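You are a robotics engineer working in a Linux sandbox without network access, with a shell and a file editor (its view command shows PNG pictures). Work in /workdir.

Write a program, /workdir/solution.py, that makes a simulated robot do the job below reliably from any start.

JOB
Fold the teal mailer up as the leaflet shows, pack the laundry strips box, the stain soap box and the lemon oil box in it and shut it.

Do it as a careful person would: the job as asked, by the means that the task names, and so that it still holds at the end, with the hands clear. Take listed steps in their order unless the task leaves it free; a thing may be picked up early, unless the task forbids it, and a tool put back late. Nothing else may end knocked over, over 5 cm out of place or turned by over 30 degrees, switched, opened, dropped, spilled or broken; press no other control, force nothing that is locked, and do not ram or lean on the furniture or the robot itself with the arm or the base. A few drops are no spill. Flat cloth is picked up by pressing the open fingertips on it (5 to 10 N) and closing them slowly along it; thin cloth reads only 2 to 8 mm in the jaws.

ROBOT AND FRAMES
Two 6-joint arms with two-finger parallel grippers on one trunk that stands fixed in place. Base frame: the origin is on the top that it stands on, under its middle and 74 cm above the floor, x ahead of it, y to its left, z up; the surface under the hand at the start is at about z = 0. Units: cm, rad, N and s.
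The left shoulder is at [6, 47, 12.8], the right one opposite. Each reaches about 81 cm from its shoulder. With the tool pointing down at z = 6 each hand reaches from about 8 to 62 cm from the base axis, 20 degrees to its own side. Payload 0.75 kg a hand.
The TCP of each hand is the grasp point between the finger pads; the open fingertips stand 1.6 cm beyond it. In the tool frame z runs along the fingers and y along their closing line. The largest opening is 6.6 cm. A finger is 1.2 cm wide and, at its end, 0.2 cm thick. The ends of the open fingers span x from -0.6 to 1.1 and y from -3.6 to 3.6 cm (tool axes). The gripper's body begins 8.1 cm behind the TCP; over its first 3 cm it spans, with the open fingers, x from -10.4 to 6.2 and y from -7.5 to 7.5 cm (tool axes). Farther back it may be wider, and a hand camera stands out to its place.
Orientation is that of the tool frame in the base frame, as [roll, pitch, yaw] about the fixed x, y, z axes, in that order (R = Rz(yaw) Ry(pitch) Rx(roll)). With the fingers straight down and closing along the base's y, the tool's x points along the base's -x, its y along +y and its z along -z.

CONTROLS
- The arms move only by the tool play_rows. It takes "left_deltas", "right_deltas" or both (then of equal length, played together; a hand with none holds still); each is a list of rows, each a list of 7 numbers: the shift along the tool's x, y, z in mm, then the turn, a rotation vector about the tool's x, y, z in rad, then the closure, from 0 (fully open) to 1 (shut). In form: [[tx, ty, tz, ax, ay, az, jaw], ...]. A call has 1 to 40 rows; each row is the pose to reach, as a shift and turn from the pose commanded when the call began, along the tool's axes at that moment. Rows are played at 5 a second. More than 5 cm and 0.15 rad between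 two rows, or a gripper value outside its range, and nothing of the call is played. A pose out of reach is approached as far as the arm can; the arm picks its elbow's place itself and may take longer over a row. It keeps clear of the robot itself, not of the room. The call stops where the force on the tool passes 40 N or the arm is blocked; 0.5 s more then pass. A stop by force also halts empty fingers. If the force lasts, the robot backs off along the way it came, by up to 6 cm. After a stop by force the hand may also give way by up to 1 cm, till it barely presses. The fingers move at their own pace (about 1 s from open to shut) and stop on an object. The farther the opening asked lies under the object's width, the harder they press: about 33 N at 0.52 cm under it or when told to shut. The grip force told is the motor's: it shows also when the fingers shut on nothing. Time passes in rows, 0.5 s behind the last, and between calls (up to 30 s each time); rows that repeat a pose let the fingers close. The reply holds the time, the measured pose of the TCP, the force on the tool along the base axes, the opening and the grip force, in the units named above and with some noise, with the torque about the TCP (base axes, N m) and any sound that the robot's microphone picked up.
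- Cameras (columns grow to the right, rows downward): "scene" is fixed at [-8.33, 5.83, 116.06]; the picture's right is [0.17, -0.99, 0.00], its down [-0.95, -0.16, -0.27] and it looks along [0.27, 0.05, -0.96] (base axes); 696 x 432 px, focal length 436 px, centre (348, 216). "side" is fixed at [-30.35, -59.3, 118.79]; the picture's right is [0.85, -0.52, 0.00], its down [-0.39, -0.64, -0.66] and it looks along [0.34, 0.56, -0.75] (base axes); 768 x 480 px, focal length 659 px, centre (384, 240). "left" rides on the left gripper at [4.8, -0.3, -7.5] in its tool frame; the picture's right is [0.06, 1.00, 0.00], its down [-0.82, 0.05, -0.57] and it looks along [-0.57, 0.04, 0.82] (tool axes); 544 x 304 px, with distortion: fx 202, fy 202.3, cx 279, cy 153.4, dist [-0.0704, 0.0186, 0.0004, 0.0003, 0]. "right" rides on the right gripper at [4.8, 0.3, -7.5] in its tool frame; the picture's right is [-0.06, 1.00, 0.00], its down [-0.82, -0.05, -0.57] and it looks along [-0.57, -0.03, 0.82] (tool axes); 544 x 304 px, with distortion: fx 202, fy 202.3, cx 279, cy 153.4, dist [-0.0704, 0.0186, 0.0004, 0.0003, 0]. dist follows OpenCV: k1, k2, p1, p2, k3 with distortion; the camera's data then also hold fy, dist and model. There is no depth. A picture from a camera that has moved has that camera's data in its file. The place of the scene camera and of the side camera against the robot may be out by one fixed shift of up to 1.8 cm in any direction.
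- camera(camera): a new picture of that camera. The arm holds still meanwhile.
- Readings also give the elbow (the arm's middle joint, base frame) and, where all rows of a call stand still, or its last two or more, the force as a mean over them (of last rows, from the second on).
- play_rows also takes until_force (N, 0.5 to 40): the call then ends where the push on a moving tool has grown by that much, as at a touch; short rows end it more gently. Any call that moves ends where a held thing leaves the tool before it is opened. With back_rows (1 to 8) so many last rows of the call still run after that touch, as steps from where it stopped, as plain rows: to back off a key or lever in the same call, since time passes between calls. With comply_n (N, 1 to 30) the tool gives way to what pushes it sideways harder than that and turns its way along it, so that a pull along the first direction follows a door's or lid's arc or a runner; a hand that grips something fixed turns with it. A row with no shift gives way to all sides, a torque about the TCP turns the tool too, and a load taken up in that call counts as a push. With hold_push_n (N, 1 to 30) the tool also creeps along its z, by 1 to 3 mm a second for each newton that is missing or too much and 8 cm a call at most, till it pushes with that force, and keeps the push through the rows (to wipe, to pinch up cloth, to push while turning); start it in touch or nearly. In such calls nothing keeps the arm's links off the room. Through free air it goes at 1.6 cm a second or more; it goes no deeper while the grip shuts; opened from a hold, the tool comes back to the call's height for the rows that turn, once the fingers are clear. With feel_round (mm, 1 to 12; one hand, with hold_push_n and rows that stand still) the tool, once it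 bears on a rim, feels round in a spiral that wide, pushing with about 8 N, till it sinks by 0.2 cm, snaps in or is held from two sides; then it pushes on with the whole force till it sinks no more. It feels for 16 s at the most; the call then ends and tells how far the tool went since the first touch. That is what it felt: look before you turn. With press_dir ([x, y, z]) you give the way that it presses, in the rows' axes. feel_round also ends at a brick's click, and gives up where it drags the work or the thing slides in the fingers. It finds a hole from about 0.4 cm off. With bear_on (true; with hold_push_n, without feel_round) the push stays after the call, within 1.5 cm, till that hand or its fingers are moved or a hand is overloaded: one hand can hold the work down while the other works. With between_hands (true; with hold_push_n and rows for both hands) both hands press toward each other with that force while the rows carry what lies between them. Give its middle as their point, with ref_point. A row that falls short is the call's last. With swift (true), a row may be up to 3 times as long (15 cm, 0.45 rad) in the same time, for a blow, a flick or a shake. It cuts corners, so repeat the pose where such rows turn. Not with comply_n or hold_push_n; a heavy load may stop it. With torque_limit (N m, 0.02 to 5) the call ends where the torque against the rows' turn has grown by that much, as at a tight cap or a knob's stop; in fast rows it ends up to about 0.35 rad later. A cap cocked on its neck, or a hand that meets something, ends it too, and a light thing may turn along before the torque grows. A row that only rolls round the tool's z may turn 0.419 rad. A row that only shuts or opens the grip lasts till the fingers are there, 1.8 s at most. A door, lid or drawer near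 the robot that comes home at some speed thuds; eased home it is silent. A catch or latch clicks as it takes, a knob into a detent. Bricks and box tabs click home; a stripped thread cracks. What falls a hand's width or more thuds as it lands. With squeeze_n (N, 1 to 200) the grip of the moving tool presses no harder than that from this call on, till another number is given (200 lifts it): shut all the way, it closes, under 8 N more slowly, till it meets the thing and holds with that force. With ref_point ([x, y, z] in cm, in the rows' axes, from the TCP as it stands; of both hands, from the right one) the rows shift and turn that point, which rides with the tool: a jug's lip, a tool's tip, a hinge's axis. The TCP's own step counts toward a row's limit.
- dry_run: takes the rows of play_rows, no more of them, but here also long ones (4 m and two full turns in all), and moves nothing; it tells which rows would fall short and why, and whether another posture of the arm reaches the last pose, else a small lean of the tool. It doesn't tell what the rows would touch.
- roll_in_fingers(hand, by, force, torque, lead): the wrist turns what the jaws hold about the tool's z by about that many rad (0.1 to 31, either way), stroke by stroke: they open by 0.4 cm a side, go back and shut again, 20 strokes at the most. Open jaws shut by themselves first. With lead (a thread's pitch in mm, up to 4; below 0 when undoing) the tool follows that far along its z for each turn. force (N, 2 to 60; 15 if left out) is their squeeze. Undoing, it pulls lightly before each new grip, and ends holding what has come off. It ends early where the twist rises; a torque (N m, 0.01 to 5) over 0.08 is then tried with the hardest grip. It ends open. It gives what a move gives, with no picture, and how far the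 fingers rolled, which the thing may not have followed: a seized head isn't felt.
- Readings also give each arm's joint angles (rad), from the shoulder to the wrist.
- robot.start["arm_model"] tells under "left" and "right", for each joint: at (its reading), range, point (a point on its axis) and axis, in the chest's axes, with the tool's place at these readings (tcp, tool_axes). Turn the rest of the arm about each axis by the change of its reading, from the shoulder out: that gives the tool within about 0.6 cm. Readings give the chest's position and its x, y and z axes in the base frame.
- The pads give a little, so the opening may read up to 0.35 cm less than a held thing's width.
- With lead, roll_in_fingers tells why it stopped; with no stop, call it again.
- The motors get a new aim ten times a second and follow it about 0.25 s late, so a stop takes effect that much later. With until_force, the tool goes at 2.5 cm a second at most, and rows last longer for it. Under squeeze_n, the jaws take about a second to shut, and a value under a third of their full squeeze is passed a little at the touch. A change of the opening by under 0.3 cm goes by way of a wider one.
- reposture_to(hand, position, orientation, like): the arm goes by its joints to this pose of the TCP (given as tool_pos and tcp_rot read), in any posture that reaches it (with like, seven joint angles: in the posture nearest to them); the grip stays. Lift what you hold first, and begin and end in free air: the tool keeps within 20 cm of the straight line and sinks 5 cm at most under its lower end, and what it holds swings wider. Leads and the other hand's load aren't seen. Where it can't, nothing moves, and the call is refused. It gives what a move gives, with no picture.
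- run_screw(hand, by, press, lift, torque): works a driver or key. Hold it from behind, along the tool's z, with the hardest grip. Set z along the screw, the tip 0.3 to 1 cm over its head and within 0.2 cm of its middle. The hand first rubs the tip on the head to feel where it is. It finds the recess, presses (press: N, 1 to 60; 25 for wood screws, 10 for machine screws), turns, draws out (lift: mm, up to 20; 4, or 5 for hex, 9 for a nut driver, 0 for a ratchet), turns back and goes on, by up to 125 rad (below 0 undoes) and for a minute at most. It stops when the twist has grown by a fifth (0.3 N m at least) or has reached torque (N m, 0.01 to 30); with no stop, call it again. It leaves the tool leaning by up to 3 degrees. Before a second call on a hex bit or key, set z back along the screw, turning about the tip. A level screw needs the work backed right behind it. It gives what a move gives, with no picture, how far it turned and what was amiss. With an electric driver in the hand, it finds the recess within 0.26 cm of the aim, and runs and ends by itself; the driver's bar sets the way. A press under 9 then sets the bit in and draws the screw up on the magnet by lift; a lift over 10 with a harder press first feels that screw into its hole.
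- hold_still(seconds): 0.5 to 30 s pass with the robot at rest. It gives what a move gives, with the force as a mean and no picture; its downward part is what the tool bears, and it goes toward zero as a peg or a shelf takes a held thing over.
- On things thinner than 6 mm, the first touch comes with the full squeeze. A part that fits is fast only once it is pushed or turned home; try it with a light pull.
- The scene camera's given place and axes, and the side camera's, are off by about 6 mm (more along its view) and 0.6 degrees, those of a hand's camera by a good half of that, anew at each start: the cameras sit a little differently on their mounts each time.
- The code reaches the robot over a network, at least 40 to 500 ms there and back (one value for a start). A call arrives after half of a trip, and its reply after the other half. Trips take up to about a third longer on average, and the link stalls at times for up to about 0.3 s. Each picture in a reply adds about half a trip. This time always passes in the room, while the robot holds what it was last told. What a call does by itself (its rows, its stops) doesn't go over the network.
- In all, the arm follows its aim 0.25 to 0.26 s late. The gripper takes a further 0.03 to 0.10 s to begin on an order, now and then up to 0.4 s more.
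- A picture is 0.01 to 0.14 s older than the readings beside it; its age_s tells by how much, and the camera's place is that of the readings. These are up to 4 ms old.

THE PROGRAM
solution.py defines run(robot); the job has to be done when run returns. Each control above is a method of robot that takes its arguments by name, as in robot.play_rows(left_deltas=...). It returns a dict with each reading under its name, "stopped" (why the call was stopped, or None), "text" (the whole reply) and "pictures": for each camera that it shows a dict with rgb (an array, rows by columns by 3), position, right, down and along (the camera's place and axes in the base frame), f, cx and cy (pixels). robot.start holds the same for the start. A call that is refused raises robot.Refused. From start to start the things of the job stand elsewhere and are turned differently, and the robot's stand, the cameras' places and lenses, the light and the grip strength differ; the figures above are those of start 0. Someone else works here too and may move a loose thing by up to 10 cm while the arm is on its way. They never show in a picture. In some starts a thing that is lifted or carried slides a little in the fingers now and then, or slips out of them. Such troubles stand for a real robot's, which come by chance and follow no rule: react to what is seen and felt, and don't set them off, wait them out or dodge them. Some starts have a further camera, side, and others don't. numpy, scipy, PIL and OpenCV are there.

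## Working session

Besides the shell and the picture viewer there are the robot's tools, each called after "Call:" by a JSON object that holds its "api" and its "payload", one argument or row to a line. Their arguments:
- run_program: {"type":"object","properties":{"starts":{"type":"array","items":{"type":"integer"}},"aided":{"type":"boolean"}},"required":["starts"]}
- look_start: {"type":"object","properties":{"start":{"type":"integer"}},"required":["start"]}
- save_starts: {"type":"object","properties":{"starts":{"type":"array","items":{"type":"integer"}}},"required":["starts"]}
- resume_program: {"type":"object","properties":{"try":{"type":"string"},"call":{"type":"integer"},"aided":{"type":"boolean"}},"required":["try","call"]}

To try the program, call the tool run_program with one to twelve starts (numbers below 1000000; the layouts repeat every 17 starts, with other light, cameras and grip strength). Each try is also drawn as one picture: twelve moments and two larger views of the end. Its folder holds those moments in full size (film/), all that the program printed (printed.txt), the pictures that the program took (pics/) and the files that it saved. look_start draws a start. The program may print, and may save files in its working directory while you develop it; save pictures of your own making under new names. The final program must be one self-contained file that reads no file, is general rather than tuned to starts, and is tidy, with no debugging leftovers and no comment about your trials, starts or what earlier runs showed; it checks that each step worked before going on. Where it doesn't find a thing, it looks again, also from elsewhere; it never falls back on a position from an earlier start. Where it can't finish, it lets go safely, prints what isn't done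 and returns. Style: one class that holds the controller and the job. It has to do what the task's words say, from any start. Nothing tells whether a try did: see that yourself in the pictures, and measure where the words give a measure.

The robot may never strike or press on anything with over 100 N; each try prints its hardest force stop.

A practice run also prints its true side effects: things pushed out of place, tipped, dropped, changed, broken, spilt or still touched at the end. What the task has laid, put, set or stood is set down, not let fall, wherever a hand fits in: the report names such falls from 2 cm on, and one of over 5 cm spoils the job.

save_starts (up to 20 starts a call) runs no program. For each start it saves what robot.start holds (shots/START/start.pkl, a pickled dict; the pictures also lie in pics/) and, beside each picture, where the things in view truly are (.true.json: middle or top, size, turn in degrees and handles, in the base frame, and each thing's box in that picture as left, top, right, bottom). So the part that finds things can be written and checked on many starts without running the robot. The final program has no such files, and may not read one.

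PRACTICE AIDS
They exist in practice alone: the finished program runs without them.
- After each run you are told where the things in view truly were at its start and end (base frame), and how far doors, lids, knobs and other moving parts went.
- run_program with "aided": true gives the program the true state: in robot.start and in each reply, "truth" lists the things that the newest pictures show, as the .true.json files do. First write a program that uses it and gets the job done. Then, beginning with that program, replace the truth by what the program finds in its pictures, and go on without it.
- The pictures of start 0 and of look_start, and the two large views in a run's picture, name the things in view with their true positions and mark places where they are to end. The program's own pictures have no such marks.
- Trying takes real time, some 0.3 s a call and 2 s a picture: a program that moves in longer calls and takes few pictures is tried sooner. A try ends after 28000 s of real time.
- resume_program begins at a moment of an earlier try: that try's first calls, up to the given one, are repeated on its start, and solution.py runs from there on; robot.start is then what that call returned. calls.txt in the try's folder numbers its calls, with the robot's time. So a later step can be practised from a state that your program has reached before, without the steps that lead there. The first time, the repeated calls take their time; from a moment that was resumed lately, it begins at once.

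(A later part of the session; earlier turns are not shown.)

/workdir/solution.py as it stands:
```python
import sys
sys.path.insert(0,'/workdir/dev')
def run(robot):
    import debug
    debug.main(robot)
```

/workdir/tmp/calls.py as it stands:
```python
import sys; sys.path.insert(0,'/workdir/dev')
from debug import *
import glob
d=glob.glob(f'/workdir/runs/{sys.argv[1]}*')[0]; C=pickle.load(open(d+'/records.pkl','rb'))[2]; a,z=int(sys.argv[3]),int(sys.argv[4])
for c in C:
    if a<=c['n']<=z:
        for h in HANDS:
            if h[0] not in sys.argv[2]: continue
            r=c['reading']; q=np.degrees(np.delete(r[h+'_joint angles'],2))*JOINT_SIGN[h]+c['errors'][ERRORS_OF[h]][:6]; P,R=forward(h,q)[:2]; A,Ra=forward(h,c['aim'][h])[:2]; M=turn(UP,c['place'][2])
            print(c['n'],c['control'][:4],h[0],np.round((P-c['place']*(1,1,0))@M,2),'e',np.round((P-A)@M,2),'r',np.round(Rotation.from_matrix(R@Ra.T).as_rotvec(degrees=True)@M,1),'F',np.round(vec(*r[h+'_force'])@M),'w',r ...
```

```bash
cd /workdir; ls -lt dev tmp | head -90; ls runs | tr '\n' ' '
```

```text
dev:
total 212
drwxr-xr-x 2 agent agent  4096 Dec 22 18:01 __pycache__
-rw-r--r-- 1 agent agent 96756 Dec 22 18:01 job.py
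-rw-r--r-- 1 agent agent  3826 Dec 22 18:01 sham.py
-rw-r--r-- 1 agent agent     3 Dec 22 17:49 cfg.json
-rw-r--r-- 1 agent agent   622 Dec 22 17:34 x_close.py
-rw-r--r-- 1 agent agent  7796 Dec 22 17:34 debug.py
-rw-r--r-- 1 agent agent  2009 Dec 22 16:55 x_slide.py
-rw-r--r-- 1 agent agent  1549 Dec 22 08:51 replay.py
-rw-r--r-- 1 agent agent   100 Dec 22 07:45 stub.py
-rw-r--r-- 1 agent agent   113 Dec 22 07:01 exp.py
-rw-r--r-- 1 agent agent 20103 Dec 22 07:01 ops.py
-rw-r--r-- 1 agent agent  1749 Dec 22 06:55 plan.py
-rw-r--r-- 1 agent agent  3243 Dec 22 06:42 fake.py
-rw-r--r-- 1 agent agent  5716 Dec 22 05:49 nav.py
-rw-r--r-- 1 agent agent  8354 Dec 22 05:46 lib.py
-rw-r--r-- 1 agent agent   509 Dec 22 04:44 mkf.py
-rw-r--r-- 1 agent agent  4199 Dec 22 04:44 ctl.py
-rw-r--r-- 1 agent agent  2358 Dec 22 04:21 old1.py
-rw-r--r-- 1 agent agent  4635 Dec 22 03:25 vis.py
-rw-r--r-- 1 agent agent  1851 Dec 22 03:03 view.py

tmp:
total 40084
-rw-r--r-- 1 agent agent     1238 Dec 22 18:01 p.py
drwxr-xr-x 2 agent agent     4096 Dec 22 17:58 sham12
drwxr-xr-x 2 agent agent     4096 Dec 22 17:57 sham3
-rw-r--r-- 1 agent agent     1909 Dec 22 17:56 w2.txt
-rw-r--r-- 1 agent agent     1921 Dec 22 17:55 w1.txt
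-rw-r--r-- 1 agent agent     2569 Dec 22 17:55 why.py
drwxr-xr-x 2 agent agent     4096 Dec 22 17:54 sham14
-rw-r--r-- 1 agent agent      905 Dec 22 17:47 o1.txt
-rw-r--r-- 1 agent agent      996 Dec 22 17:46 o2.txt
-rw-r--r-- 1 agent agent     1680 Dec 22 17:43 t2.py
-rw-r--r-- 1 agent agent   823453 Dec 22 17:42 a.png
-rw-r--r-- 1 agent agent      473 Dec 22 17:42 t1.py
-rw-r--r-- 1 agent agent     1620 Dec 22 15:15 e1.py
drwxr-xr-x 2 agent agent     4096 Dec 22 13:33 sham1
-rw-r--r-- 1 agent agent      596 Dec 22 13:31 tr.py
-rw-r--r-- 1 agent agent      243 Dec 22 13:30 t.py
-rw-r--r-- 1 agent agent      635 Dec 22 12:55 v.py
-rw-r--r-- 1 agent agent    10801 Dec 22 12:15 p1.py
-rw-r--r-- 1 agent agent      924 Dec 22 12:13 room.py
-rw-r--r-- 1 agent agent      853 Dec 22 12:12 calls.py
drwxr-xr-x 2 agent agent     4096 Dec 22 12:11 sham7
drwxr-xr-x 2 agent agent     4096 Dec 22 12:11 sham9
drwxr-xr-x 2 agent agent     4096 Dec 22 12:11 sham4
drwxr-xr-x 2 agent agent     4096 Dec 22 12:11 sham5
drwxr-xr-x 2 agent agent     4096 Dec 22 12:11 sham13
drwxr-xr-x 2 agent agent     4096 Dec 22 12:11 sham0
drwxr-xr-x 2 agent agent     4096 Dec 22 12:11 sham6
drwxr-xr-x 2 agent agent     4096 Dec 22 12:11 sham15
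drwxr-xr-x 2 agent agent     4096 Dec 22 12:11 sham8
drwxr-xr-x 2 agent agent     4096 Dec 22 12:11 sham10
drwxr-xr-x 2 agent agent     4096 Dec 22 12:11 sham2
drwxr-xr-x 2 agent agent     4096 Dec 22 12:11 sham11
drwxr-xr-x 2 agent agent     4096 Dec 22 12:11 sham16
-rw-r--r-- 1 agent agent     1679 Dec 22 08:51 flex.py
-rw-r--r-- 1 agent agent      960 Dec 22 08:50 tips.py
-rw-r--r-- 1 agent agent      648 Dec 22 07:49 shamsum.py
-rw-r--r-- 1 agent agent   418222 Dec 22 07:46 v.png
-rw-r--r-- 1 agent agent      864 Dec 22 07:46 t_start.py
-rw-r--r-- 1 agent agent      710 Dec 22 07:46 ed.py
-rw-r--r-- 1 agent agent     1104 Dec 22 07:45 t_box.py
-rw-r--r-- 1 agent agent     1268 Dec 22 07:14 q.py
-rw-r--r-- 1 agent agent      636 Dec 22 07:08 pick.py
-rw-r--r-- 1 agent agent      989 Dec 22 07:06 sheet.py
-rw-r--r-- 1 agent agent     1897 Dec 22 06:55 log.txt
-rw-r--r-- 1 agent agent      636 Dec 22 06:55 s1.py
-rw-r--r-- 1 agent agent     4884 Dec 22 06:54 fake.pkl
-rw-r--r-- 1 agent agent   902502 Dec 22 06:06 v1.png
-rw-r--r-- 1 agent agent      950 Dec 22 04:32 lay.py
-rw-r--r-- 1 agent agent     3876 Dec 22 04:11 f2.pkl
-rw-r--r-- 1 agent agent      896 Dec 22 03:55 g.py
-rw-r--r-- 1 agent agent      799 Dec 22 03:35 sv2.py
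-rw-r--r-- 1 agent agent     1336 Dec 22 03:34 sv.py
-rw-r--r-- 1 agent agent     1031 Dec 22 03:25 cal3.py
-rw-r--r-- 1 agent agent     1610 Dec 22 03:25 cal2.py
-rw-r--r-- 1 agent agent 22227675 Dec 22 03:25 cal.pkl
-rw-r--r-- 1 agent agent      768 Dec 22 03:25 cal.py
-rw-r--r-- 1 agent agent  5734894 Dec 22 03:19 ref.npz
-rw-r--r-- 1 agent agent     2439 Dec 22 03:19 outline.py
-rw-r--r-- 1 agent agent     1094 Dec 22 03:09 f.py
-rw-r--r-- 1 agent agent      746 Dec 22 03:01 geo.py
-rw-r--r-- 1 agent agent  2951551 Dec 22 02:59 c.png
-rw-r--r-- 1 agent agent   772167 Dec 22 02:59 b.png
-rw-r--r-- 1 agent agent  2084147 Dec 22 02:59 m2.png
-rw-r--r-- 1 agent agent  2419391 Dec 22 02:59 m1.png
-rw-r--r-- 1 agent agent  2449730 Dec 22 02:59 m0.png
002_start0 003_start5 004_start5 005_start2 006_start2 007_start2 008_start2 009_start2 010_start2 011_start2 012_start2 013_start2 014_start2 015_start2 016_start2 017_start2 018_start2 019_start2 020_start2 021_start2 022_start2 023_start2 024_start2 025_start2 026_start2 027_start2 028_start2 029_start2 030_start2 031_start2 032_start2 033_start2 034_start2 035_start2 036_start2 037_start2 038_start2 039_start2 040_start2 041_start2 042_start2 043_start2 044_start2 045_start2 046_start2 047_start2 048_start2 049_start2 050_start2 051_start2 052_start2 053_start1 053_start2 053_start3 054_start2 054_start3 055_start2 056_start2 057_start2 058_start2 059_start1 059_start2 059_start3 060_start3 061_start2 062_start3 063_start3 064_start3 065_start3 066_start3 067_start3 068_start1 068_start3 068_start4 068_start5 068_start6 068_start7 069_start5 070_start4 071_start5 072_start5 073_start11 073_start12 073_start14 073_start16 073_start3 073_start4 073_start8 073_start9 
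```

```bash
cd /workdir; for d in runs/06[78]_start* runs/05[0-9]_start*; do if grep -q '== 1 ' $d/log.txt 2>/dev/null; then echo "--- $d"; sed -n '/== 1 /,/== 2 /p' $d/log.txt | grep -v -e glance -e 'hold l' | cut -c1-100 | tail -9; fi; done 2>/dev/null | head -90
```

```text
--- runs/067_start3
79      l [  3.  -10.2   0.1] err [-0.02  0.06 -0.03] r [ 0.2 -0.   0. ] F [-1. -1.  5.] w 6.61 g 0.
80      l [  2.9 -10.3   0.1] err [-0.09  0.02 -0.18] r [0.1 0.2 0. ] F [ 2.  1. -0.] w 6.61 g 0.0
81      l [  2.9 -10.3   0.1] err [-0.13 -0.   -0.04] r [ 0.1  0.2 -0.2] F [ 0. -0. 18.] w 6.61 g 0.
83      l [ 2.9 -8.8  3.3] err [-0.07  0.05  0.2 ] r [ 0.1 -0.1  0.1] F [-5. -3. 23.] w 6.17 g 15.0
84      l [ 3.  -9.8  2.1] err [-0.02  0.06  0.01] r [ 0.1 -0.2 -0.1] F [ 2.  2. -1.] w 4.99 g 0.1
87      l [ 2.9 -6.3  9.7] err [-0.02 -0.18  0.02] r [ 0.   0.3 -0.4] F [-0.  0. -3.] w 6.59 g 0.2
92 look 26.0,26.0,-101 off 0.5,0.2,-1 F=23/23
92 The mailer is folded, packed and shut.
92 cpu 2
--- runs/068_start1
100 == 1 lift the front wall off the table  cpu 14
100   plan stay c1.0 right#5/8 m1.9 r1.0
139 Starting the step afresh: the front wall was not pinched
146 look -22.4,-12.8,90 off 0.3,0.4,-0 
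146   plan stay c1.0 right#7/8 m1.8 r1.5
165 look -22.8,-12.7,90 off 0.3,0.4,-1 F=16/18
165 == 2 raise the back wall  cpu 17
--- runs/068_start3
67 == 1 lift the front wall off the table  cpu 11
67   plan [  28.5   27.5 -105. ] c0.7 left#4/8 m1.9 r0.9
81 look 27.6,26.5,-100 off 0.6,0.1,-1 
81    slid [ 23.7   26.26 -98.53] -> [  27.6    26.48 -100.25]
81   plan stay c0.9 left#5/8 m1.9 r1.1
100 look 27.6,26.4,-100 off 0.5,0.1,-1 F=22/23
100 == 2 raise the back wall  cpu 14
--- runs/068_start5
73 == 1 lift the front wall off the table  cpu 11
73   plan stay c1.0 left#6/8 m1.9 r1.1
92 look 22.6,19.3,-103 off 0.2,0.1,-0 
92   plan stay c1.0 left#5/8 m1.8 r1.0
111 look 22.7,19.3,-103 off 0.2,0.1,-0 F=20/21
111 == 2 raise the back wall  cpu 14
--- runs/068_start6
101 == 1 lift the front wall off the table  cpu 13
101   plan stay c0.9 left#4/8 m1.9 r1.7
149 look 25.5,21.6,-102 off 0.1,-0.0,-0 F=19/20
149 == 2 raise the back wall  cpu 14
--- runs/068_start7
82 == 1 lift the front wall off the table  cpu 11
82   plan stay c0.7 left#4/8 m1.9 r1.4
101 look 20.9,16.7,-103 off -0.2,-0.1,-0 F=20/21
101 == 2 raise the back wall  cpu 13
--- runs/050_start2
178 look 25.5,17.5,-107 off 0.6,-0.2,-1 
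178   plan stay c1.0 left#7/8 m2.0 r1.4
196 look 26.3,16.9,-107 off 0.5,-0.2,-1 
196   plan stay c1.0 left#7/8 m2.0 r1.5
214 look 27.1,16.4,-107 off 0.5,-0.3,-0 
214   plan stay c1.0 left#7/8 m1.9 r1.7
232 look 27.6,15.9,-107 off 0.6,-0.2,-0 F=24/24
232 The mailer is folded, packed and shut.
232 cpu 33
--- runs/053_start2
77   plan stay c1.0 left#5/8 m2.1 r1.7
96 look 22.6,19.5,-109 off 0.5,-0.2,-0 
96   plan stay c1.0 left#4/8 m2.0 r1.7
112   STOP reposture_to stopped (left hand): the arm was blocked (hand on the other arm); the comman
112 Starting the step afresh: stopped (left hand): the arm was blocked (hand on the other arm); the 
117 look 22.5,19.4,-109 off 0.6,-0.2,-0 F=8/9
117   plan stay c1.0 left#5/8 m2.2 r1.5
136 look 22.7,19.2,-108 off 0.5,-0.2,-1 F=23/23
136 == 2 raise the back wall  cpu 19
--- runs/053_start3
271 look 27.2,25.7,-112 off 0.6,0.2,-0 
271   plan stay c0.9 left#4/8 m2.0 r0.9
289 look 27.1,25.8,-112 off 0.7,0.1,-0 
289   plan stay c0.6 left#4/8 m2.2 r0.8
309 look 26.9,25.7,-112 off 0.7,0.1,-0 
309   plan stay c0.6 left#4/8 m2.1 r0.9
329 look 26.9,25.7,-112 off 0.6,0.1,-0 
329 Stopped, since it did not take in 10 tries. Not done: lift the front wall off the table; raise t
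329 cpu 41
--- runs/054_start2
209 look 25.6,19.1,-108 off 0.5,-0.3,-1 
209   plan stay c1.0 left#4/8 m1.8 r1.8
227 look 25.6,19.1,-108 off 0.5,-0.2,-1 
227   plan stay c1.0 left#4/8 m2.0 r1.9
248 look 26.1,19.0,-108 off 0.5,-0.2,-0 
248   plan stay c1.0 left#7/8 m1.9 r1.2
265 look 26.1,19.1,-108 off 0.5,-0.3,-0 
265 Stopped, since it did not take in 10 tries. Not done: lift the front wall off the table; raise t
265 cpu 26
--- runs/054_start3
259 look 29.0,27.0,-108 off 0.6,0.1,-0 
259   plan stay c0.6 left#5/8 m2.0 r0.9
280 look 29.2,26.9,-108 off 0.6,0.2,-0 
280   plan stay c0.6 left#5/8 m1.9 r1.0
289   STOP play_rows stopped in row 2 (left hand): the force on the tool passed its limit at 40 N (t
289 Starting the step afresh: stopped in row 2 (left hand): the force on the tool passed its limit a
```

```bash
cd /workdir; grep -n -i -A28 'def pris\|def lift_front\|def pick_front\|def pinch_front' dev/ops.py | cut -c1-200 | head -70; for r in 061_start2 062_start3 063_start3 064_start3 065_start3 066_start3; do echo "--- $r"; cut -c1-190 runs/$r/log.txt | head -14; done
```

```text
--- 061_start2
196 look 23.8,12.2,-92 off 0.3,-0.2,-0 
196 == 4 fold in the right back ear  cpu 0
196   plan stay c0.8 right#0/2 m1.8 r0.8 left#3/6 m3.7 r1.0
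204  glance 23.9,12.3,-91 off 0.2,-0.3,-1 
207    hold l [-7.   -6.26  4.25] [ 0.34 -0.03 -0.94] w 0.18 F [-1.  1.  3.]
223 look 23.9,12.3,-91 off 0.4,-0.2,-1 eRB=85/84 wL=7/0
223 == 5 fold in the right front ear  cpu 2
223   plan [ 23.5  12.5 -60. ] c1.0 right#0/2 m1.4 r1.4 left#0/6 m3.7 r1.4
228  glance 23.9,12.3,-91 off 0.4,-0.2,-1 B=40/39 wL=7/0
231    hold r [ 2.5  -6.26  4.25] [-0.34 -0.03 -0.94] w 0.2 F [-1. -4.  0.]
241 look 23.6,12.5,-60 off 0.3,-0.3,-1 
241    slid [ 23.95  12.33 -91.09] -> [ 23.56  12.47 -60.13]
241   plan stay c1.0 right#0/2 m1.4 r1.4 left#3/6 m3.7 r1.2
248  glance 23.5,12.6,-60 off 0.4,-0.4,-1 
--- 062_start3
73 look 25.9,26.0,-101 off 0.6,0.2,-1 
73   plan stay c0.6 left#5/8 m2.0 r1.0
77  glance 25.9,26.0,-101 off 0.6,0.2,-1 
77 -- 2.5 14 13
81 down F 0.0 v 0.54 tip [-10.58   0.09] lean 2.5 f [-1. -1. 17.] w 6.54 g 0.0
82 shut F 0.0 v 0.44 tip [-10.45   0.09] lean 2.8 f [-2. -2. 19.] w 6.01 g 11.8
83 a15 F 0.0 v 0.23 tip [-10.56   0.84] lean -12.8 f [-3. -1.  1.] w 5.07 g 0.3
92 look 25.6,26.1,-101 off 0.6,0.1,-1 
92   plan stay c0.6 left#5/8 m2.0 r1.0
96  glance 25.6,26.1,-101 off 0.6,0.1,-1 
96 -- 2.5 14 20
100 down F 0.0 v 0.45 tip [-10.66   0.1 ] lean 2.5 f [-2. -2. 27.] w 6.58 g 0.0
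101 shut F 0.0 v 0.35 tip [-10.62   0.07] lean 2.7 f [-1. -0. 24.] w 6.01 g 12.0
102   STOP play_rows stopped in row 8 (left hand): the force on the tool passed its limit at 40 N (the readings are from after the  []
--- 063_start3
73 look 25.9,26.0,-101 off 0.6,0.2,-1 
73   plan stay c0.6 left#5/8 m2.0 r1.0
77  glance 25.9,26.0,-101 off 0.6,0.2,-1 
77 -- 2.5 14 13
81 down F 0.0 v 0.52 tip [-10.67   0.09] err [-0.07 -0.04] lean 2.4 f [-4. -3. 18.] w 6.55 g 0.1
82 shut F 0.0 v 0.42 tip [-10.43   0.09] err [ 0.17 -0.04] lean 2.7 f [-3. -2. 19.] w 5.94 g 13.1
83 a3 F 2.8 v 0.42 tip [-10.51   0.27] err [ 0.09 -0.06] lean -0.2 f [-5. -1. 12.] w 5.96 g 12.8
92 look 26.0,26.0,-101 off 0.6,0.2,-1 
92   plan stay c0.6 left#5/8 m2.0 r1.0
96  glance 26.0,26.1,-101 off 0.6,0.1,-1 
96 -- 2.5 14 13
100 down F 0.0 v 0.58 tip [-10.66   0.09] err [-0.06 -0.02] lean 2.5 f [-1. -2. 20.] w 6.57 g 0.1
101 shut F 0.0 v 0.38 tip [-10.54   0.09] err [ 0.06 -0.01] lean 2.8 f [-3. -1. 20.] w 5.89 g 12.6
102 a9 F 8.8 v 0.38 tip [-10.51   0.72] err [0.05 0.02] lean -6.2 f [-6. -5. 16.] w 5.89 g 12.9
--- 064_start3
73 look 25.9,26.0,-101 off 0.6,0.2,-1 
73   plan stay c0.6 left#5/8 m2.0 r1.0
77  glance 25.9,26.0,-101 off 0.6,0.2,-1 
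77 -- 2.5 8 13
81 down F 0.0 v 0.54 tip [-10.63   0.09] err [-0.03 -0.04] lean 2.4 f [-1. -2. 16.] w 6.57 g 0.1
82 shut F 0.0 v 0.44 tip [-10.43   0.09] err [ 0.17 -0.03] lean 2.8 f [-3.  1. 19.] w 6.04 g 6.5
83 a15 F 0.0 v 0.15 tip [-10.43   0.84] err [ 0.05 -0.25] lean -12.4 f [-2. -0.  4.] w 5.26 g 0.3
92 look 25.4,26.0,-101 off 0.6,0.2,-1 
92   plan stay c0.6 left#5/8 m2.0 r1.0
96  glance 25.4,26.1,-101 off 0.6,0.1,-1 
96 -- 2.5 10 13
100 down F 0.0 v 0.57 tip [-10.69   0.06] err [-0.09 -0.04] lean 2.6 f [-3. -2. 19.] w 6.6 g 0.0
101 shut F 0.0 v 0.37 tip [-10.61   0.07] err [-0.01 -0.03] lean 2.9 f [-2. -1. 19.] w 5.94 g 8.2
102 a15 F 0.0 v 0.18 tip [-10.44   0.83] err [ 0.05 -0.24] lean -12.7 f [-3. -1.  6.] w 5.03 g 0.0
--- 065_start3
73 look 25.9,26.0,-101 off 0.6,0.2,-1 
73   plan stay c0.6 left#5/8 m2.1 r1.0
77  glance 25.9,26.0,-101 off 0.6,0.2,-1 
77 -- 2.5 14 13
81 down F 0.1 v 0.54 tip [-10.63   0.21] err [-0.03  0.  ] lean 4.5 f [1. 1. 2.] w 6.61 g 0.0
82 in F 0.1 v 0.54 tip [-10.6    0.15] err [-1.2  -0.06] lean 3.4 f [-12. -16.  25.] w 6.62 g 0.2
84 press F 0.0 v 1.35 tip [-9.73  0.08] err [-0.34 -0.01] lean 1.9 f [-2. -5. 16.] w 6.52 g 0.0
85 shut F 0.0 v 1.35 tip [-9.49  0.14] err [-0.09  0.05] lean 2.2 f [-1. -4. 13.] w 6.05 g 12.3
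86 a15 F 0.0 v 0.90 tip [-9.45  0.81] err [-0.08 -0.26] lean -12.6 f [-1. -1.  4.] w 4.99 g 0.0
95 look 26.4,26.2,-100 off 0.6,0.2,-1 
95   plan stay c0.6 left#5/8 m2.1 r1.0
99  glance 26.3,26.2,-100 off 0.7,0.2,-1 
99 -- 3.0 14 13
103 down F 0.0 v 0.61 tip [-10.65   0.23] err [-0.05 -0.01] lean 4.7 f [5. 2. 0.] w 6.54 g 0.0
--- 066_start3
73 look 25.9,26.0,-101 off 0.6,0.2,-1 
73   plan stay c0.6 left#5/8 m2.0 r1.0
77  glance 25.9,26.0,-101 off 0.6,0.2,-1 
77 -- 0.3 3.0 5 14 13
81 down F 0.1 v 0.54 tip [-10.31   0.12] err [-0.01 -0.  ] lean 3.1 f [-1. -1. 19.] w 6.61 g 0.0
82 shut F 0.0 v 0.44 tip [-10.46   0.09] err [-0.16 -0.03] lean 2.7 f [-2. -3. 24.] w 6.24 g 3.8
83 a1.5 F 0.0 v 0.44 tip [-10.38   0.19] err [-0.09 -0.02] lean 1.2 f [-6. -4. 15.] w 6.08 g 5.3
84 shut2 F 0.0 v 0.44 tip [-10.4    0.14] err [-0.1  -0.07] lean 1.2 f [-5. -5. 14.] w 6.06 g 12.5
85 a15 F 0.0 v 0.35 tip [-10.2    0.79] err [-0.01 -0.25] lean -12.2 f [-3. -2.  6.] w 5.01 g 0.0
94 look 25.8,26.0,-101 off 0.5,0.1,-1 
94   plan stay c0.7 left#5/8 m2.0 r1.0
98  glance 25.7,26.0,-101 off 0.6,0.1,-1 
98 -- 0.3 2.5 14 14 13
102 down F 0.0 v 0.52 tip [-10.33   0.08] err [-0.03 -0.04] lean 2.6 f [-1. -2. 20.] w 6.59 g 0.0
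```

```bash
cd /workdir; python tmp/calls.py 073_start12 l 215 226 q | cut -c1-170; echo; python tmp/calls.py 073_start12 l 316 326 q | cut -c1-170; echo;  python tmp/calls.py 073_start3 l 126 136 q | cut -c1-170; echo; python tmp/calls.py 073_start11 l 204 225 q | cut -c1-170;  cat tmp/tips.py tmp/flex.py
```

```text
216 play l [  2.96 -10.31   0.98] e [-0.04 -0.01 -0.02] r [ 0.  -0.1  0.2] F [ 1. -1.  2.] w 6.56 g 0.0 [-83.  31.  85.   3.  65. -17.] 
217 play l [  3.06 -10.35   0.17] e [ 0.06 -0.05  0.02] r [-0.  -0.2  0.1] F [1. 0. 2.] w 6.56 g 0.1 [-83.  32.  85.   3.  64. -17.] 
218 play l [  2.87 -10.3   -0.  ] e [-0.13  0.   -0.3 ] r [0.1 0.2 0.1] F [ 0. -1.  1.] w 6.56 g 0.1 [-83.  32.  85.   3.  64. -17.] 
219 play l [  2.81 -10.24  -0.05] e [-0.19  0.06 -0.05] r [0.2 0.3 0.2] F [-4.  1. 21.] w 6.55 g 0.1 [-83.  32.  85.   3.  64. -17.] 
220 play l [  2.78 -10.28  -0.15] e [-0.22  0.02 -0.15] r [0.3 0.4 0. ] F [-5.  1. 21.] w 6.44 g 12.7 [-83.  32.  85.   3.  64. -17.] 
221 play l [ 2.6  -9.03  2.1 ] e [-0.4  -0.1  -0.89] r [0.2 1.6 0.1] F [-5. -0.  9.] w 4.84 g 0.1 [-59.  36.  92. -54.  73.  33.] 
222 play l [ 3.12 -9.96  1.95] e [ 0.12 -0.07  0.02] r [-0.1 -0.3  0.2] F [ 1. -1. -3.] w 5.0 g 0.2 [-69.  29.  91. -31.  62.  13.] 
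223 play l [ 3.27 -9.91  2.1 ] e [ 0.27 -0.02  0.17] r [ 0.1 -0.7  0.2] F [ 1. -1. -3.] w 6.61 g 0.1 [-69.  29.  91. -31.  62.  13.] 
224 repo l [ 3.5  -9.86  2.18] e [0.23 0.05 0.08] r [ 0.2 -0.5  0.1] F [ 2. -0. -2.] w 6.61 g 0.2 [-69.  29.  90. -31.  62.  13.] 
225 play l [ 3.24 -6.15  9.76] e [0.07 0.07 0.06] r [ 0.3 -0.2 -0.1] F [ 0. -0. -2.] w 6.61 g 0.0 [-64.  23.  85. -28.  74.  11.] 
226 repo l [-13.13  -2.2   19.17] e [ 0.11 -0.04 -0.12] r [-0. -0. -0.] F [ 4. -0.  2.] w 6.61 g 0.1 [-83. -23. 119.  13.  68. -41.] 

316 play l [  3.02 -10.35   1.03] e [ 0.02 -0.05  0.03] r [-0.1 -0.1  0. ] F [ 1. -0.  2.] w 6.61 g 0.0 [-81.  29.  88.   2.  63. -14.] 
317 play l [  3.12 -10.3    0.16] e [0.12 0.   0.01] r [ 0.1 -0.2  0.2] F [ 1. -1.  1.] w 6.61 g 0.0 [-81.  30.  89.   2.  62. -14.] 
318 play l [  2.89 -10.25   0.05] e [-0.11  0.05 -0.25] r [0.2 0.3 0.2] F [1. 0. 1.] w 6.61 g 0.1 [-81.  30.  89.   2.  62. -14.] 
319 play l [  2.81 -10.26  -0.04] e [-0.19  0.04 -0.1 ] r [0.4 0.4 0.2] F [-2. -0. 19.] w 6.59 g 0.6 [-81.  30.  89.   3.  62. -14.] 
320 play l [  2.84 -10.14  -0.07] e [-0.16  0.16 -0.12] r [0.4 0.3 0.2] F [-1. -0. 22.] w 6.49 g 12.9 [-81.  30.  89.   3.  62. -14.] 
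321 play l [ 2.7  -9.15  2.18] e [-0.3  -0.31 -0.94] r [ 0.3  1.  -0.2] F [-4. -2.  6.] w 4.88 g 0.0 [-57.  35.  92. -53.  75.  35.] 
322 play l [ 2.9  -9.91  1.95] e [-0.1  -0.06 -0.08] r [ 0.  -0.1 -0.3] F [ 1. -0. -2.] w 4.95 g 0.1 [-67.  28.  93. -31.  63.  17.] 
323 play l [ 3.   -9.77  2.02] e [ 0.    0.08 -0.02] r [ 0.4 -0.2  0.2] F [ 3.  0. -1.] w 6.56 g 0.0 [-67.  28.  93. -31.  63.  16.] 
324 repo l [ 3.01 -9.73  2.  ] e [ 0.01  0.04 -0.02] r [0.1 0.  0.1] F [ 5. -0. -1.] w 6.56 g 0.1 [-67.  28.  93. -31.  63.  16.] 
325 play l [ 2.98 -5.93  9.56] e [ 0.02  0.15 -0.06] r [ 0.1 -0.2 -0. ] F [-0.  0. -3.] w 6.56 g 0.1 [-62.  22.  87. -28.  76.  14.] 
326 repo l [-13.02  -2.42  19.27] e [ 0.11  0.01 -0.02] r [ 0.1  0.2 -0.1] F [ 4. -0.  1.] w 6.56 g 0.1 [-79. -24. 120.  12.  68. -37.] 

127 play l [ -3.08 -10.31   0.84] e [-0.08 -0.01 -0.16] r [0.  0.  0.3] F [ 0. -0.  2.] w 6.56 g 0.0 [-61. -11. 145.   3.  44.  33.] 
128 play l [ -2.93 -10.2    0.17] e [0.07 0.1  0.02] r [ 0.1 -0.1  0.1] F [-1. -2. 11.] w 6.52 g 0.2 [-61. -10. 146.   3.  43.  33.] 
129 play l [ -2.94 -10.26   0.17] e [ 0.06  0.04 -0.13] r [ 0.1  0.  -0.1] F [2. 1. 0.] w 6.58 g 0.8 [-61. -10. 146.   3.  43.  33.] 
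130 play l [ -3.   -10.28   0.14] e [ 0.    0.02 -0.04] r [ 0.2  0.  -0. ] F [ 0. -1. 19.] w 6.52 g 0.1 [-61. -10. 146.   3.  42.  33.] 
131 play l [ -2.96 -10.18   0.16] e [ 0.04  0.12 -0.01] r [ 0.5 -0.2 -0.1] F [ 0. -2. 18.] w 6.26 g 13.2 [-61. -10. 146.   3.  42.  33.] 
132 play l [-2.94 -8.59  3.31] e [0.06 0.12 0.06] r [ 0.4 -0.2  0.4] F [-1. -3. 18.] w 6.25 g 15.5 [-35.  20. 117. -23.  90.  71.] 
133 play l [-2.98 -9.67  2.11] e [ 0.02  0.11 -0.06] r [0.1 0.1 0. ] F [ 2.  3. -1.] w 5.0 g 0.0 [-43.   5. 130. -17.  69.  63.] 
134 play l [-3.04 -9.73  2.18] e [-0.04  0.04  0.01] r [ 0.3 -0.1  0. ] F [ 1.  3. -1.] w 6.59 g 0.1 [-43.   4. 130. -17.  69.  63.] 
135 repo l [-3.04 -9.73  2.18] e [0. 0. 0.] r [0. 0. 0.] F [ 2.  2. -1.] w 6.59 g 0.0 [-43.   4. 130. -17.  69.  63.] 
136 play l [-3.15 -6.15  9.78] e [-0.1  -0.12  0.01] r [-0.2  0.2 -0.1] F [-0.  0. -3.] w 6.59 g 0.1 [-39.   0. 118. -14.  86.  61.] 

204 play l [ -2.98 -10.26   1.06] e [0.02 0.04 0.06] r [ 0.1  0.1 -0. ] F [-0.  0.  2.] w 6.6 g 0.1 [-64.   4. 127.   2.  47.  46.] 
205 play l [ -3.04 -10.22   0.05] e [-0.04  0.08 -0.1 ] r [0.2 0.3 0.3] F [1. 0. 2.] w 6.6 g 0.0 [-64.   5. 128.   2.  45.  46.] 
206 play l [ -3.25 -10.44  -0.02] e [-0.25 -0.14 -0.32] r [-0.3  0.7 -0.2] F [ 1.  2. -1.] w 6.6 g 0.0 [-64.   5. 128.   2.  46.  46.] 
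207 play l [ -3.34 -10.55  -0.15] e [-0.34 -0.25 -0.13] r [-0.3  0.7 -0.2] F [-3. -2. 21.] w 6.6 g 0.2 [-64.   5. 128.   2.  46.  46.] 
208 play l [ -3.29 -10.65  -0.17] e [-0.29 -0.35 -0.15] r [-0.3  0.8 -0.7] F [-4. -4. 21.] w 5.97 g 12.4 [-64.   5. 128.   2.  46.  46.] 
209 play l [ -3.07 -10.36   0.71] e [-0.07 -0.06  0.13] r [ 0.   0.4 -0.3] F [ 1.  1. -2.] w 4.99 g 0.1 [-64.   4. 128.   2.  47.  46.] 
210 play l [ -2.95 -10.24   0.76] e [0.05 0.06 0.18] r [ 0.3  0.1 -0.3] F [ 2.  1. -2.] w 6.57 g 0.1 [-64.   4. 127.   2.  47.  46.] 
211 play l [ -3.24 -10.6    0.74] e [-0.24 -0.04  0.06] r [ 0.1  0.2 -0.1] F [ 1.  3. -1.] w 6.57 g 0.1 [-64.   4. 128.   2.  47.  46.] 
212 play l [ -2.98 -10.51  -0.09] e [0.02 0.05 0.08] r [ 0.2 -0.2  0.1] F [-1.  0.  9.] w 6.6 g 0.1 [-64.   5. 129.   2.  45.  46.] 
213 play l [ -3.01 -10.54  -0.09] e [-0.01  0.02 -0.07] r [ 0.1 -0.1  0.2] F [3. 3. 3.] w 6.52 g 0.0 [-64.   5. 129.   2.  45.  46.] 
214 play l [ -3.16 -10.66  -0.12] e [-0.16 -0.09 -0.03] r [-0.1  0.   0.2] F [ 2.  1. 17.] w 6.57 g 0.2 [-64.   5. 129.   2.  45.  46.] 
215 play l [ -3.09 -10.82  -0.11] e [-0.09 -0.26 -0.02] r [-0.1  0.2 -0.2] F [-1. -4. 18.] w 5.66 g 15.2 [-65.   5. 129.   2.  45.  46.] 
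216 play l [ -2.84 -10.57   0.43] e [ 0.16 -0.   -0.08] r [ 0.1 -0.  -0.5] F [ 1. -0. -3.] w 5.2 g 0.0 [-65.   4. 128.   2.  46.  46.] 
217 play l [ -2.75 -10.51   0.56] e [0.25 0.05 0.05] r [-0.  -0.  -0.4] F [-0.  0. -2.] w 6.59 g 0.0 [-65.   4. 128.   2.  46.  46.] 
218 play l [ -2.78 -10.54   0.56] e [ 0.22  0.04 -0.05] r [-0.1  0.1 -0.4] F [-0.  0. -3.] w 6.59 g 0.1 [-65.   4. 128.   2.  47.  46.] 
219 play l [ -2.92 -10.64  -0.15] e [ 0.08 -0.06  0.09] r [-0.1  0.1 -0.2] F [ 1. -1. 11.] w 6.59 g 0.0 [-65.   5. 128.   2.  45.  46.] 
220 play l [ -2.91 -10.65  -0.15] e [ 0.09 -0.07 -0.06] r [-0.1  0.1 -0.2] F [3. 3. 4.] w 6.58 g 0.0 [-65.   5. 128.   2.  45.  46.] 
221 play l [ -2.87 -10.68  -0.15] e [ 0.13 -0.1   0.  ] r [-0.1  0.1 -0.1] F [ 1.  1. 13.] w 6.57 g 0.1 [-65.   5. 128.   2.  45.  46.] 
222 play l [ -2.91 -10.81  -0.16] e [ 0.09 -0.23 -0.  ] r [-0.1  0.3 -0.4] F [ 2. -2. 17.] w 5.7 g 14.3 [-65.   5. 129.   2.  45.  46.] 
223 play l [ -2.89 -10.68   0.49] e [ 0.11 -0.1   0.04] r [0.1 0.  0. ] F [-0.  0. -4.] w 4.99 g 0.1 [-65.   4. 128.   2.  46.  46.] 
224 play l [ -2.87 -10.73   0.53] e [ 0.13 -0.15  0.08] r [-0.1  0.1 -0.2] F [ 1.  1. -3.] w 6.6 g 0.1 [-65.   4. 128.   2.  46.  46.] 
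225 play l [ -2.73 -10.58   0.64] e [0.27 0.01 0.09] r [ 0.1 -0.1 -0.3] F [-1. -0. -2.] w 6.6 g 0.1 [-65.   4. 128.   2.  46.  46.] 
import sys; sys.path.insert(0,'/workdir/dev')
from debug import *
import glob
crops=[]
for i in range(8):
    st=pickle.load(open(f'shots/{i}/start.pkl','rb')); row=[]
    for h in HANDS:
        p=st['pictures'][h]; R=Rotation.from_euler('xyz',st[h+'_tcp_rot']).as_matrix(); P=vec(*st[h+'_tool_pos'])
        eye=(vec(*p['position'])-P)@R; ax=R.T@np.column_stack([p[k] for k in('right','down','along')])
        view={'picture':p}; pts=vec(*product((-.6,.6),(-3.3,3.3),[1.6]))
        px=MailerJob.pixels(view,pts,(eye,ax))
        print(i,h,eye,ax[:,2],ax[:,0],p['f'],p['cx'],p['cy'],st[h+'_grip_width'])
        im=cv2.resize(p['rgb'][...,::-1],None,fx=5,fy=5,interpolation=cv2.INTER_CUBIC).copy(); im=np.uint8(255*(im/255.)**.55)
        for q in px: cv2.circle(im,tuple(np.int32((q+.5)*5)),3,(0,0,255),-1)
        row+= [im[90*5:150*5,175*5:225*5],im[90*5:150*5,330*5:380*5]]
    crops.append(np.hstack(row))
cv2.imwrite('tmp/a.png',np.vstack(crops[:4]))
import sys; sys.path.insert(0,'/workdir/dev')
from replay import *
from scipy.optimize import least_squares
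b=open_run(sys.argv[1]); L=[r for r in b.recs if r.get('learn')]; data=[]
for k,r in enumerate(L):
    restore(b,r['after']); b.errors=L[-1]['after']['errors']
    for n in r['ns']:
        v=view(b,n); data.append((k,v,b.match_edges(v,panel_frames(b.angle),.7)))
    print(r['truth']['teal mailer']['centre'],r['truth']['teal mailer']['yaw'])
def weight(hand,joints):
    tip,rotation,pivots,axes=forward(hand,joints[None])
    def torque(point,force): return dot(axes,np.cross(point[:,None]-pivots,-UP))*force/100
    return (torque(pivots[:,1:3].mean(1),7.8)*(1,1,0,0,0,0)+torque(pivots[:,2:4].mean(1),6.9)*(1,1,1,0,0,0)+torque(tip+rotation@vec(-.8,0,-13.6),8.8))[0]
W=[weight(v['camera'],v['read']) if v['camera']!='scene' else None for _,v,_ in data]
F=panel_frames(b.angle)
def res(x,fs,raw=False):
    out=[]
    for (k,v,(flat,pan,px,nm)),w in zip(data,W):
        e=x[:30].copy()
        if w is not None: e[ERRORS_OF[v['camera']]][:6]+=x[30:36]*w
        out.append(dot(b.pixels(v,placed(folded(F,flat,pan),x[36+3*k:39+3*k]),b.camera_stand(v,e))-px,nm))
    if raw: return out
    o=np.concatenate(out); o=np.sign(o)*np.sqrt(np.log1p(o**2))
    return np.r_[o/2.4,x[:30]/ERROR_SPREAD,x[30:36]/fs]
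for fs in (1e-4,.5):
    x=np.r_[L[-1]['after']['errors'],np.zeros(6),np.concatenate([r['after']['place'] for r in L])]
    s=least_squares(res,x,args=(fs,),max_nfev=15); x=s.x
    print('cost',s.cost,'\n L',x[:12],'\n R',x[12:24],'\n S',x[24:30],'\n flex',x[30:36],'place',x[36:]); print(' med',vec(*[np.median(abs(o)) if len(o) else 0 for o in res(x,fs,True)]))
```

```bash
cd /workdir; grep -n '^def \|^    def ' dev/ops.py dev/old1.py | cut -c1-150; for r in runs/00[5-9]* runs/01[0-9]*; do echo "--- $r $(wc -l < $r/calls.txt) $(ls $r | grep -v -e film -e pics -e calls -e printed -e solution | tr '\n' ' ' | cut -c1-100)"; done; cat runs/008_start2/solution.py | head -60
```

```text
dev/ops.py:2:def dirv(a): return A(-np.cos(rad(a)),np.sin(rad(a)))
dev/ops.py:3:def nout(a): return A(-np.sin(rad(a)),-np.cos(rad(a)))
dev/ops.py:6:    def __init__(s,b,h,origin,e,slant=0,cam=None):
dev/ops.py:10:    def pose(s,Q,E,w=None,finger=0):
dev/ops.py:14:def ang(b,n): return b.ang[n]
dev/ops.py:15:def enter(b,pl,H,th,Lp=6.9,depth=2.8):
dev/ops.py:20:def swept(b,h,pts):
dev/ops.py:22:def hold(b,s,u,v,avoid,f=10):
dev/ops.py:37:def leave(b,h,d=9):
dev/ops.py:39:def ear(b,s,k,th,top=150,r=4.2,hh=3.2,e00=0):
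dev/ops.py:50:def carry(b,h,c,yaw,th,u=0,r=4.6):
dev/ops.py:55:def edge(b,h,H,d,Lp,slant=0,t0=2.6,top=55,cl=1.3,f=12):
dev/ops.py:66:def chain(o,T,r,t=None):
dev/ops.py:69:def sidewall(b,s,r=4.0):
dev/ops.py:81:def holdat(b,h,P,R,f=10):
dev/ops.py:83:def backwall(b,tops=(140,152,162,170,176)):
dev/ops.py:86:    def at(a):
dev/ops.py:93:def frontwall(b,tops=(140,155,165,174)):
dev/ops.py:102:def flatten(b,h='left',tops=(130,145,158,168,177),r=4.8,u=0,slant=20):
dev/ops.py:110:def holdF(b,h,u,a,slant=20,f=8,r=4.3):
dev/ops.py:113:    def free(a1=92):
dev/ops.py:116:def holdear(b,s,a=91,f=6,lean=35):
dev/ops.py:118:    def at(a):
dev/ops.py:124:def roll(b,s,r=4.0,v=-0.5,slant=25,cams=('side',)):
dev/ops.py:136:def crease(b,s,v=-0.5,slant=25):
dev/ops.py:138:    def under(t):
dev/ops.py:145:def raise_(b,s,v=-0.5,slant=20):
dev/ops.py:151:def roll2(b,s,v=-1,slant=20,d2=4.0,cams=('side',)):
dev/ops.py:162:def slanted(p,sl,side):
dev/ops.py:165:def roll3(b,s,v=-1.3,slant=25,cams=('side',)):
dev/ops.py:167:    def st(o,T,r1,d2):
dev/ops.py:177:    def __init__(x,b,h,s,f): x.b,x.h,x.s,x.f=b,h,s,f; x.P,x.R=b.aim[h]; x.o=b.W(s*10.4,0,0); x.ax=b.M[:,1]*s
dev/ops.py:178:    def tilt(x,a): T=rv(x.ax*rad(a)); x.b.to(x.h,x.o+T@(x.P-x.o),T@x.R,F=A(0,0,-x.f),turn=0.04)
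dev/ops.py:179:    def move(x,c,yaw):
dev/ops.py:181:    def __call__(x): b,h=x.b,x.h; b.to(h,x.P,x.R); b.jaws(h,3); b.to(h,x.P-x.R[:,2]*8); b.park(h)
dev/ops.py:182:def roll4(b,s,held,v=-1.3,slant=25,cams=('side',),tilt=12,o0=24):
dev/ops.py:187:    def st(T):
dev/ops.py:196:def holdwall(b,s,to=None,v=-1.3,slant=25,f=6,z=3.8):
dev/ops.py:204:    def __init__(x,b): x.b=b
dev/ops.py:205:    def pose(x,L,P,z,xx,w=None):
dev/ops.py:207:    def side(x,s,L,u,w=None,d=7.7,lift=0,pitch=20):
dev/ops.py:209:    def flap(x,L,H,f,ph,r,g,w,lean,pitch,xx):
dev/ops.py:213:    def wing(x,s,L,ph,d=7.7,r=4.0):
dev/ops.py:215:    def tuck(x,L,ph,xx,r=4.0,u=0,g=None,pitch=0):
dev/ops.py:217:def holdlid(b,s,L):
dev/ops.py:220:def wing(b,s,L,cams=('side',)):
dev/ops.py:225:def tuck(b,h,L,top,xx,cams=('side',)):
dev/ops.py:230:def twist(b,s,top=135,pitch=40,r=3.3,u=5.8,f=4,cams=('side',)):
dev/ops.py:232:    def at(ph):
dev/ops.py:238:def wing2(b,s,cams=('side',),d=6):
dev/ops.py:244:def corner(b,L,T,xx,a=3.2,c=3.2,w=None,rot=0):
dev/ops.py:248:def shut(b,h,xx=(-1,30),cams=('side',),T1=114):
dev/old1.py:2:def edge(b,h,H,d,Lp,slant=0,t0=1.9,top=55,cl=1.5,f=10):
dev/old1.py:17:def pinchfold(b,h,H0,d0,name,tops,Lp=6.9,r=3.5,slant=0):
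dev/old1.py:18:    def setup():
dev/old1.py:36:def go(b):
--- runs/005_start2 18 log.txt shots.pkl state.pkl 
--- runs/006_start2 41 log.txt shots.pkl state.pkl 
--- runs/007_start2 38 log.txt shots.pkl state.pkl 
--- runs/008_start2 48 log.txt shots.pkl state.pkl 
--- runs/009_start2 186 log.txt shots.pkl state.pkl 
--- runs/010_start2 248 log.txt servo.pkl shots.pkl state.pkl 
--- runs/011_start2 9 log.txt shots.pkl state.pkl 
--- runs/012_start2 32 log.txt shots.pkl state.pkl 
--- runs/013_start2 63 log.txt shots.pkl state.pkl 
--- runs/014_start2 63 log.txt shots.pkl state.pkl 
--- runs/015_start2 19 log.txt shots.pkl state.pkl 
--- runs/016_start2 64 log.txt shots.pkl state.pkl 
--- runs/017_start2 64 log.txt shots.pkl state.pkl 
--- runs/018_start2 46 log.txt shots.pkl state.pkl 
--- runs/019_start2 68 log.txt shots.pkl state.pkl 
import sys, traceback
sys.path.insert(0,'/workdir/dev')
def run(robot):
    import lib, exp
    b=lib.Bot(robot)
    try: exp.go(b)
    except Exception: b.log(traceback.format_exc())
    b.save()
```

```bash
cd /workdir; ls; wc -l src/*.py; cat build.sh; cat dev/cfg.json; ls runs | tail -20
```

```text
build.sh
dev
pics
runs
shots
solution.py
src
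start0
tmp
  347 src/a_base.py
  250 src/b_arms.py
  404 src/c_eyes.py
  253 src/d_plan.py
  348 src/e_fold.py
  184 src/f_pack.py
 1786 total
#!/bin/bash
cd /workdir; cat src/[a-f]_*.py > dev/job.py; python3 -m py_compile dev/job.py
{}
066_start3
067_start3
068_start1
068_start3
068_start4
068_start5
068_start6
068_start7
069_start5
070_start4
071_start5
072_start5
073_start11
073_start12
073_start14
073_start16
073_start3
073_start4
073_start8
073_start9
```

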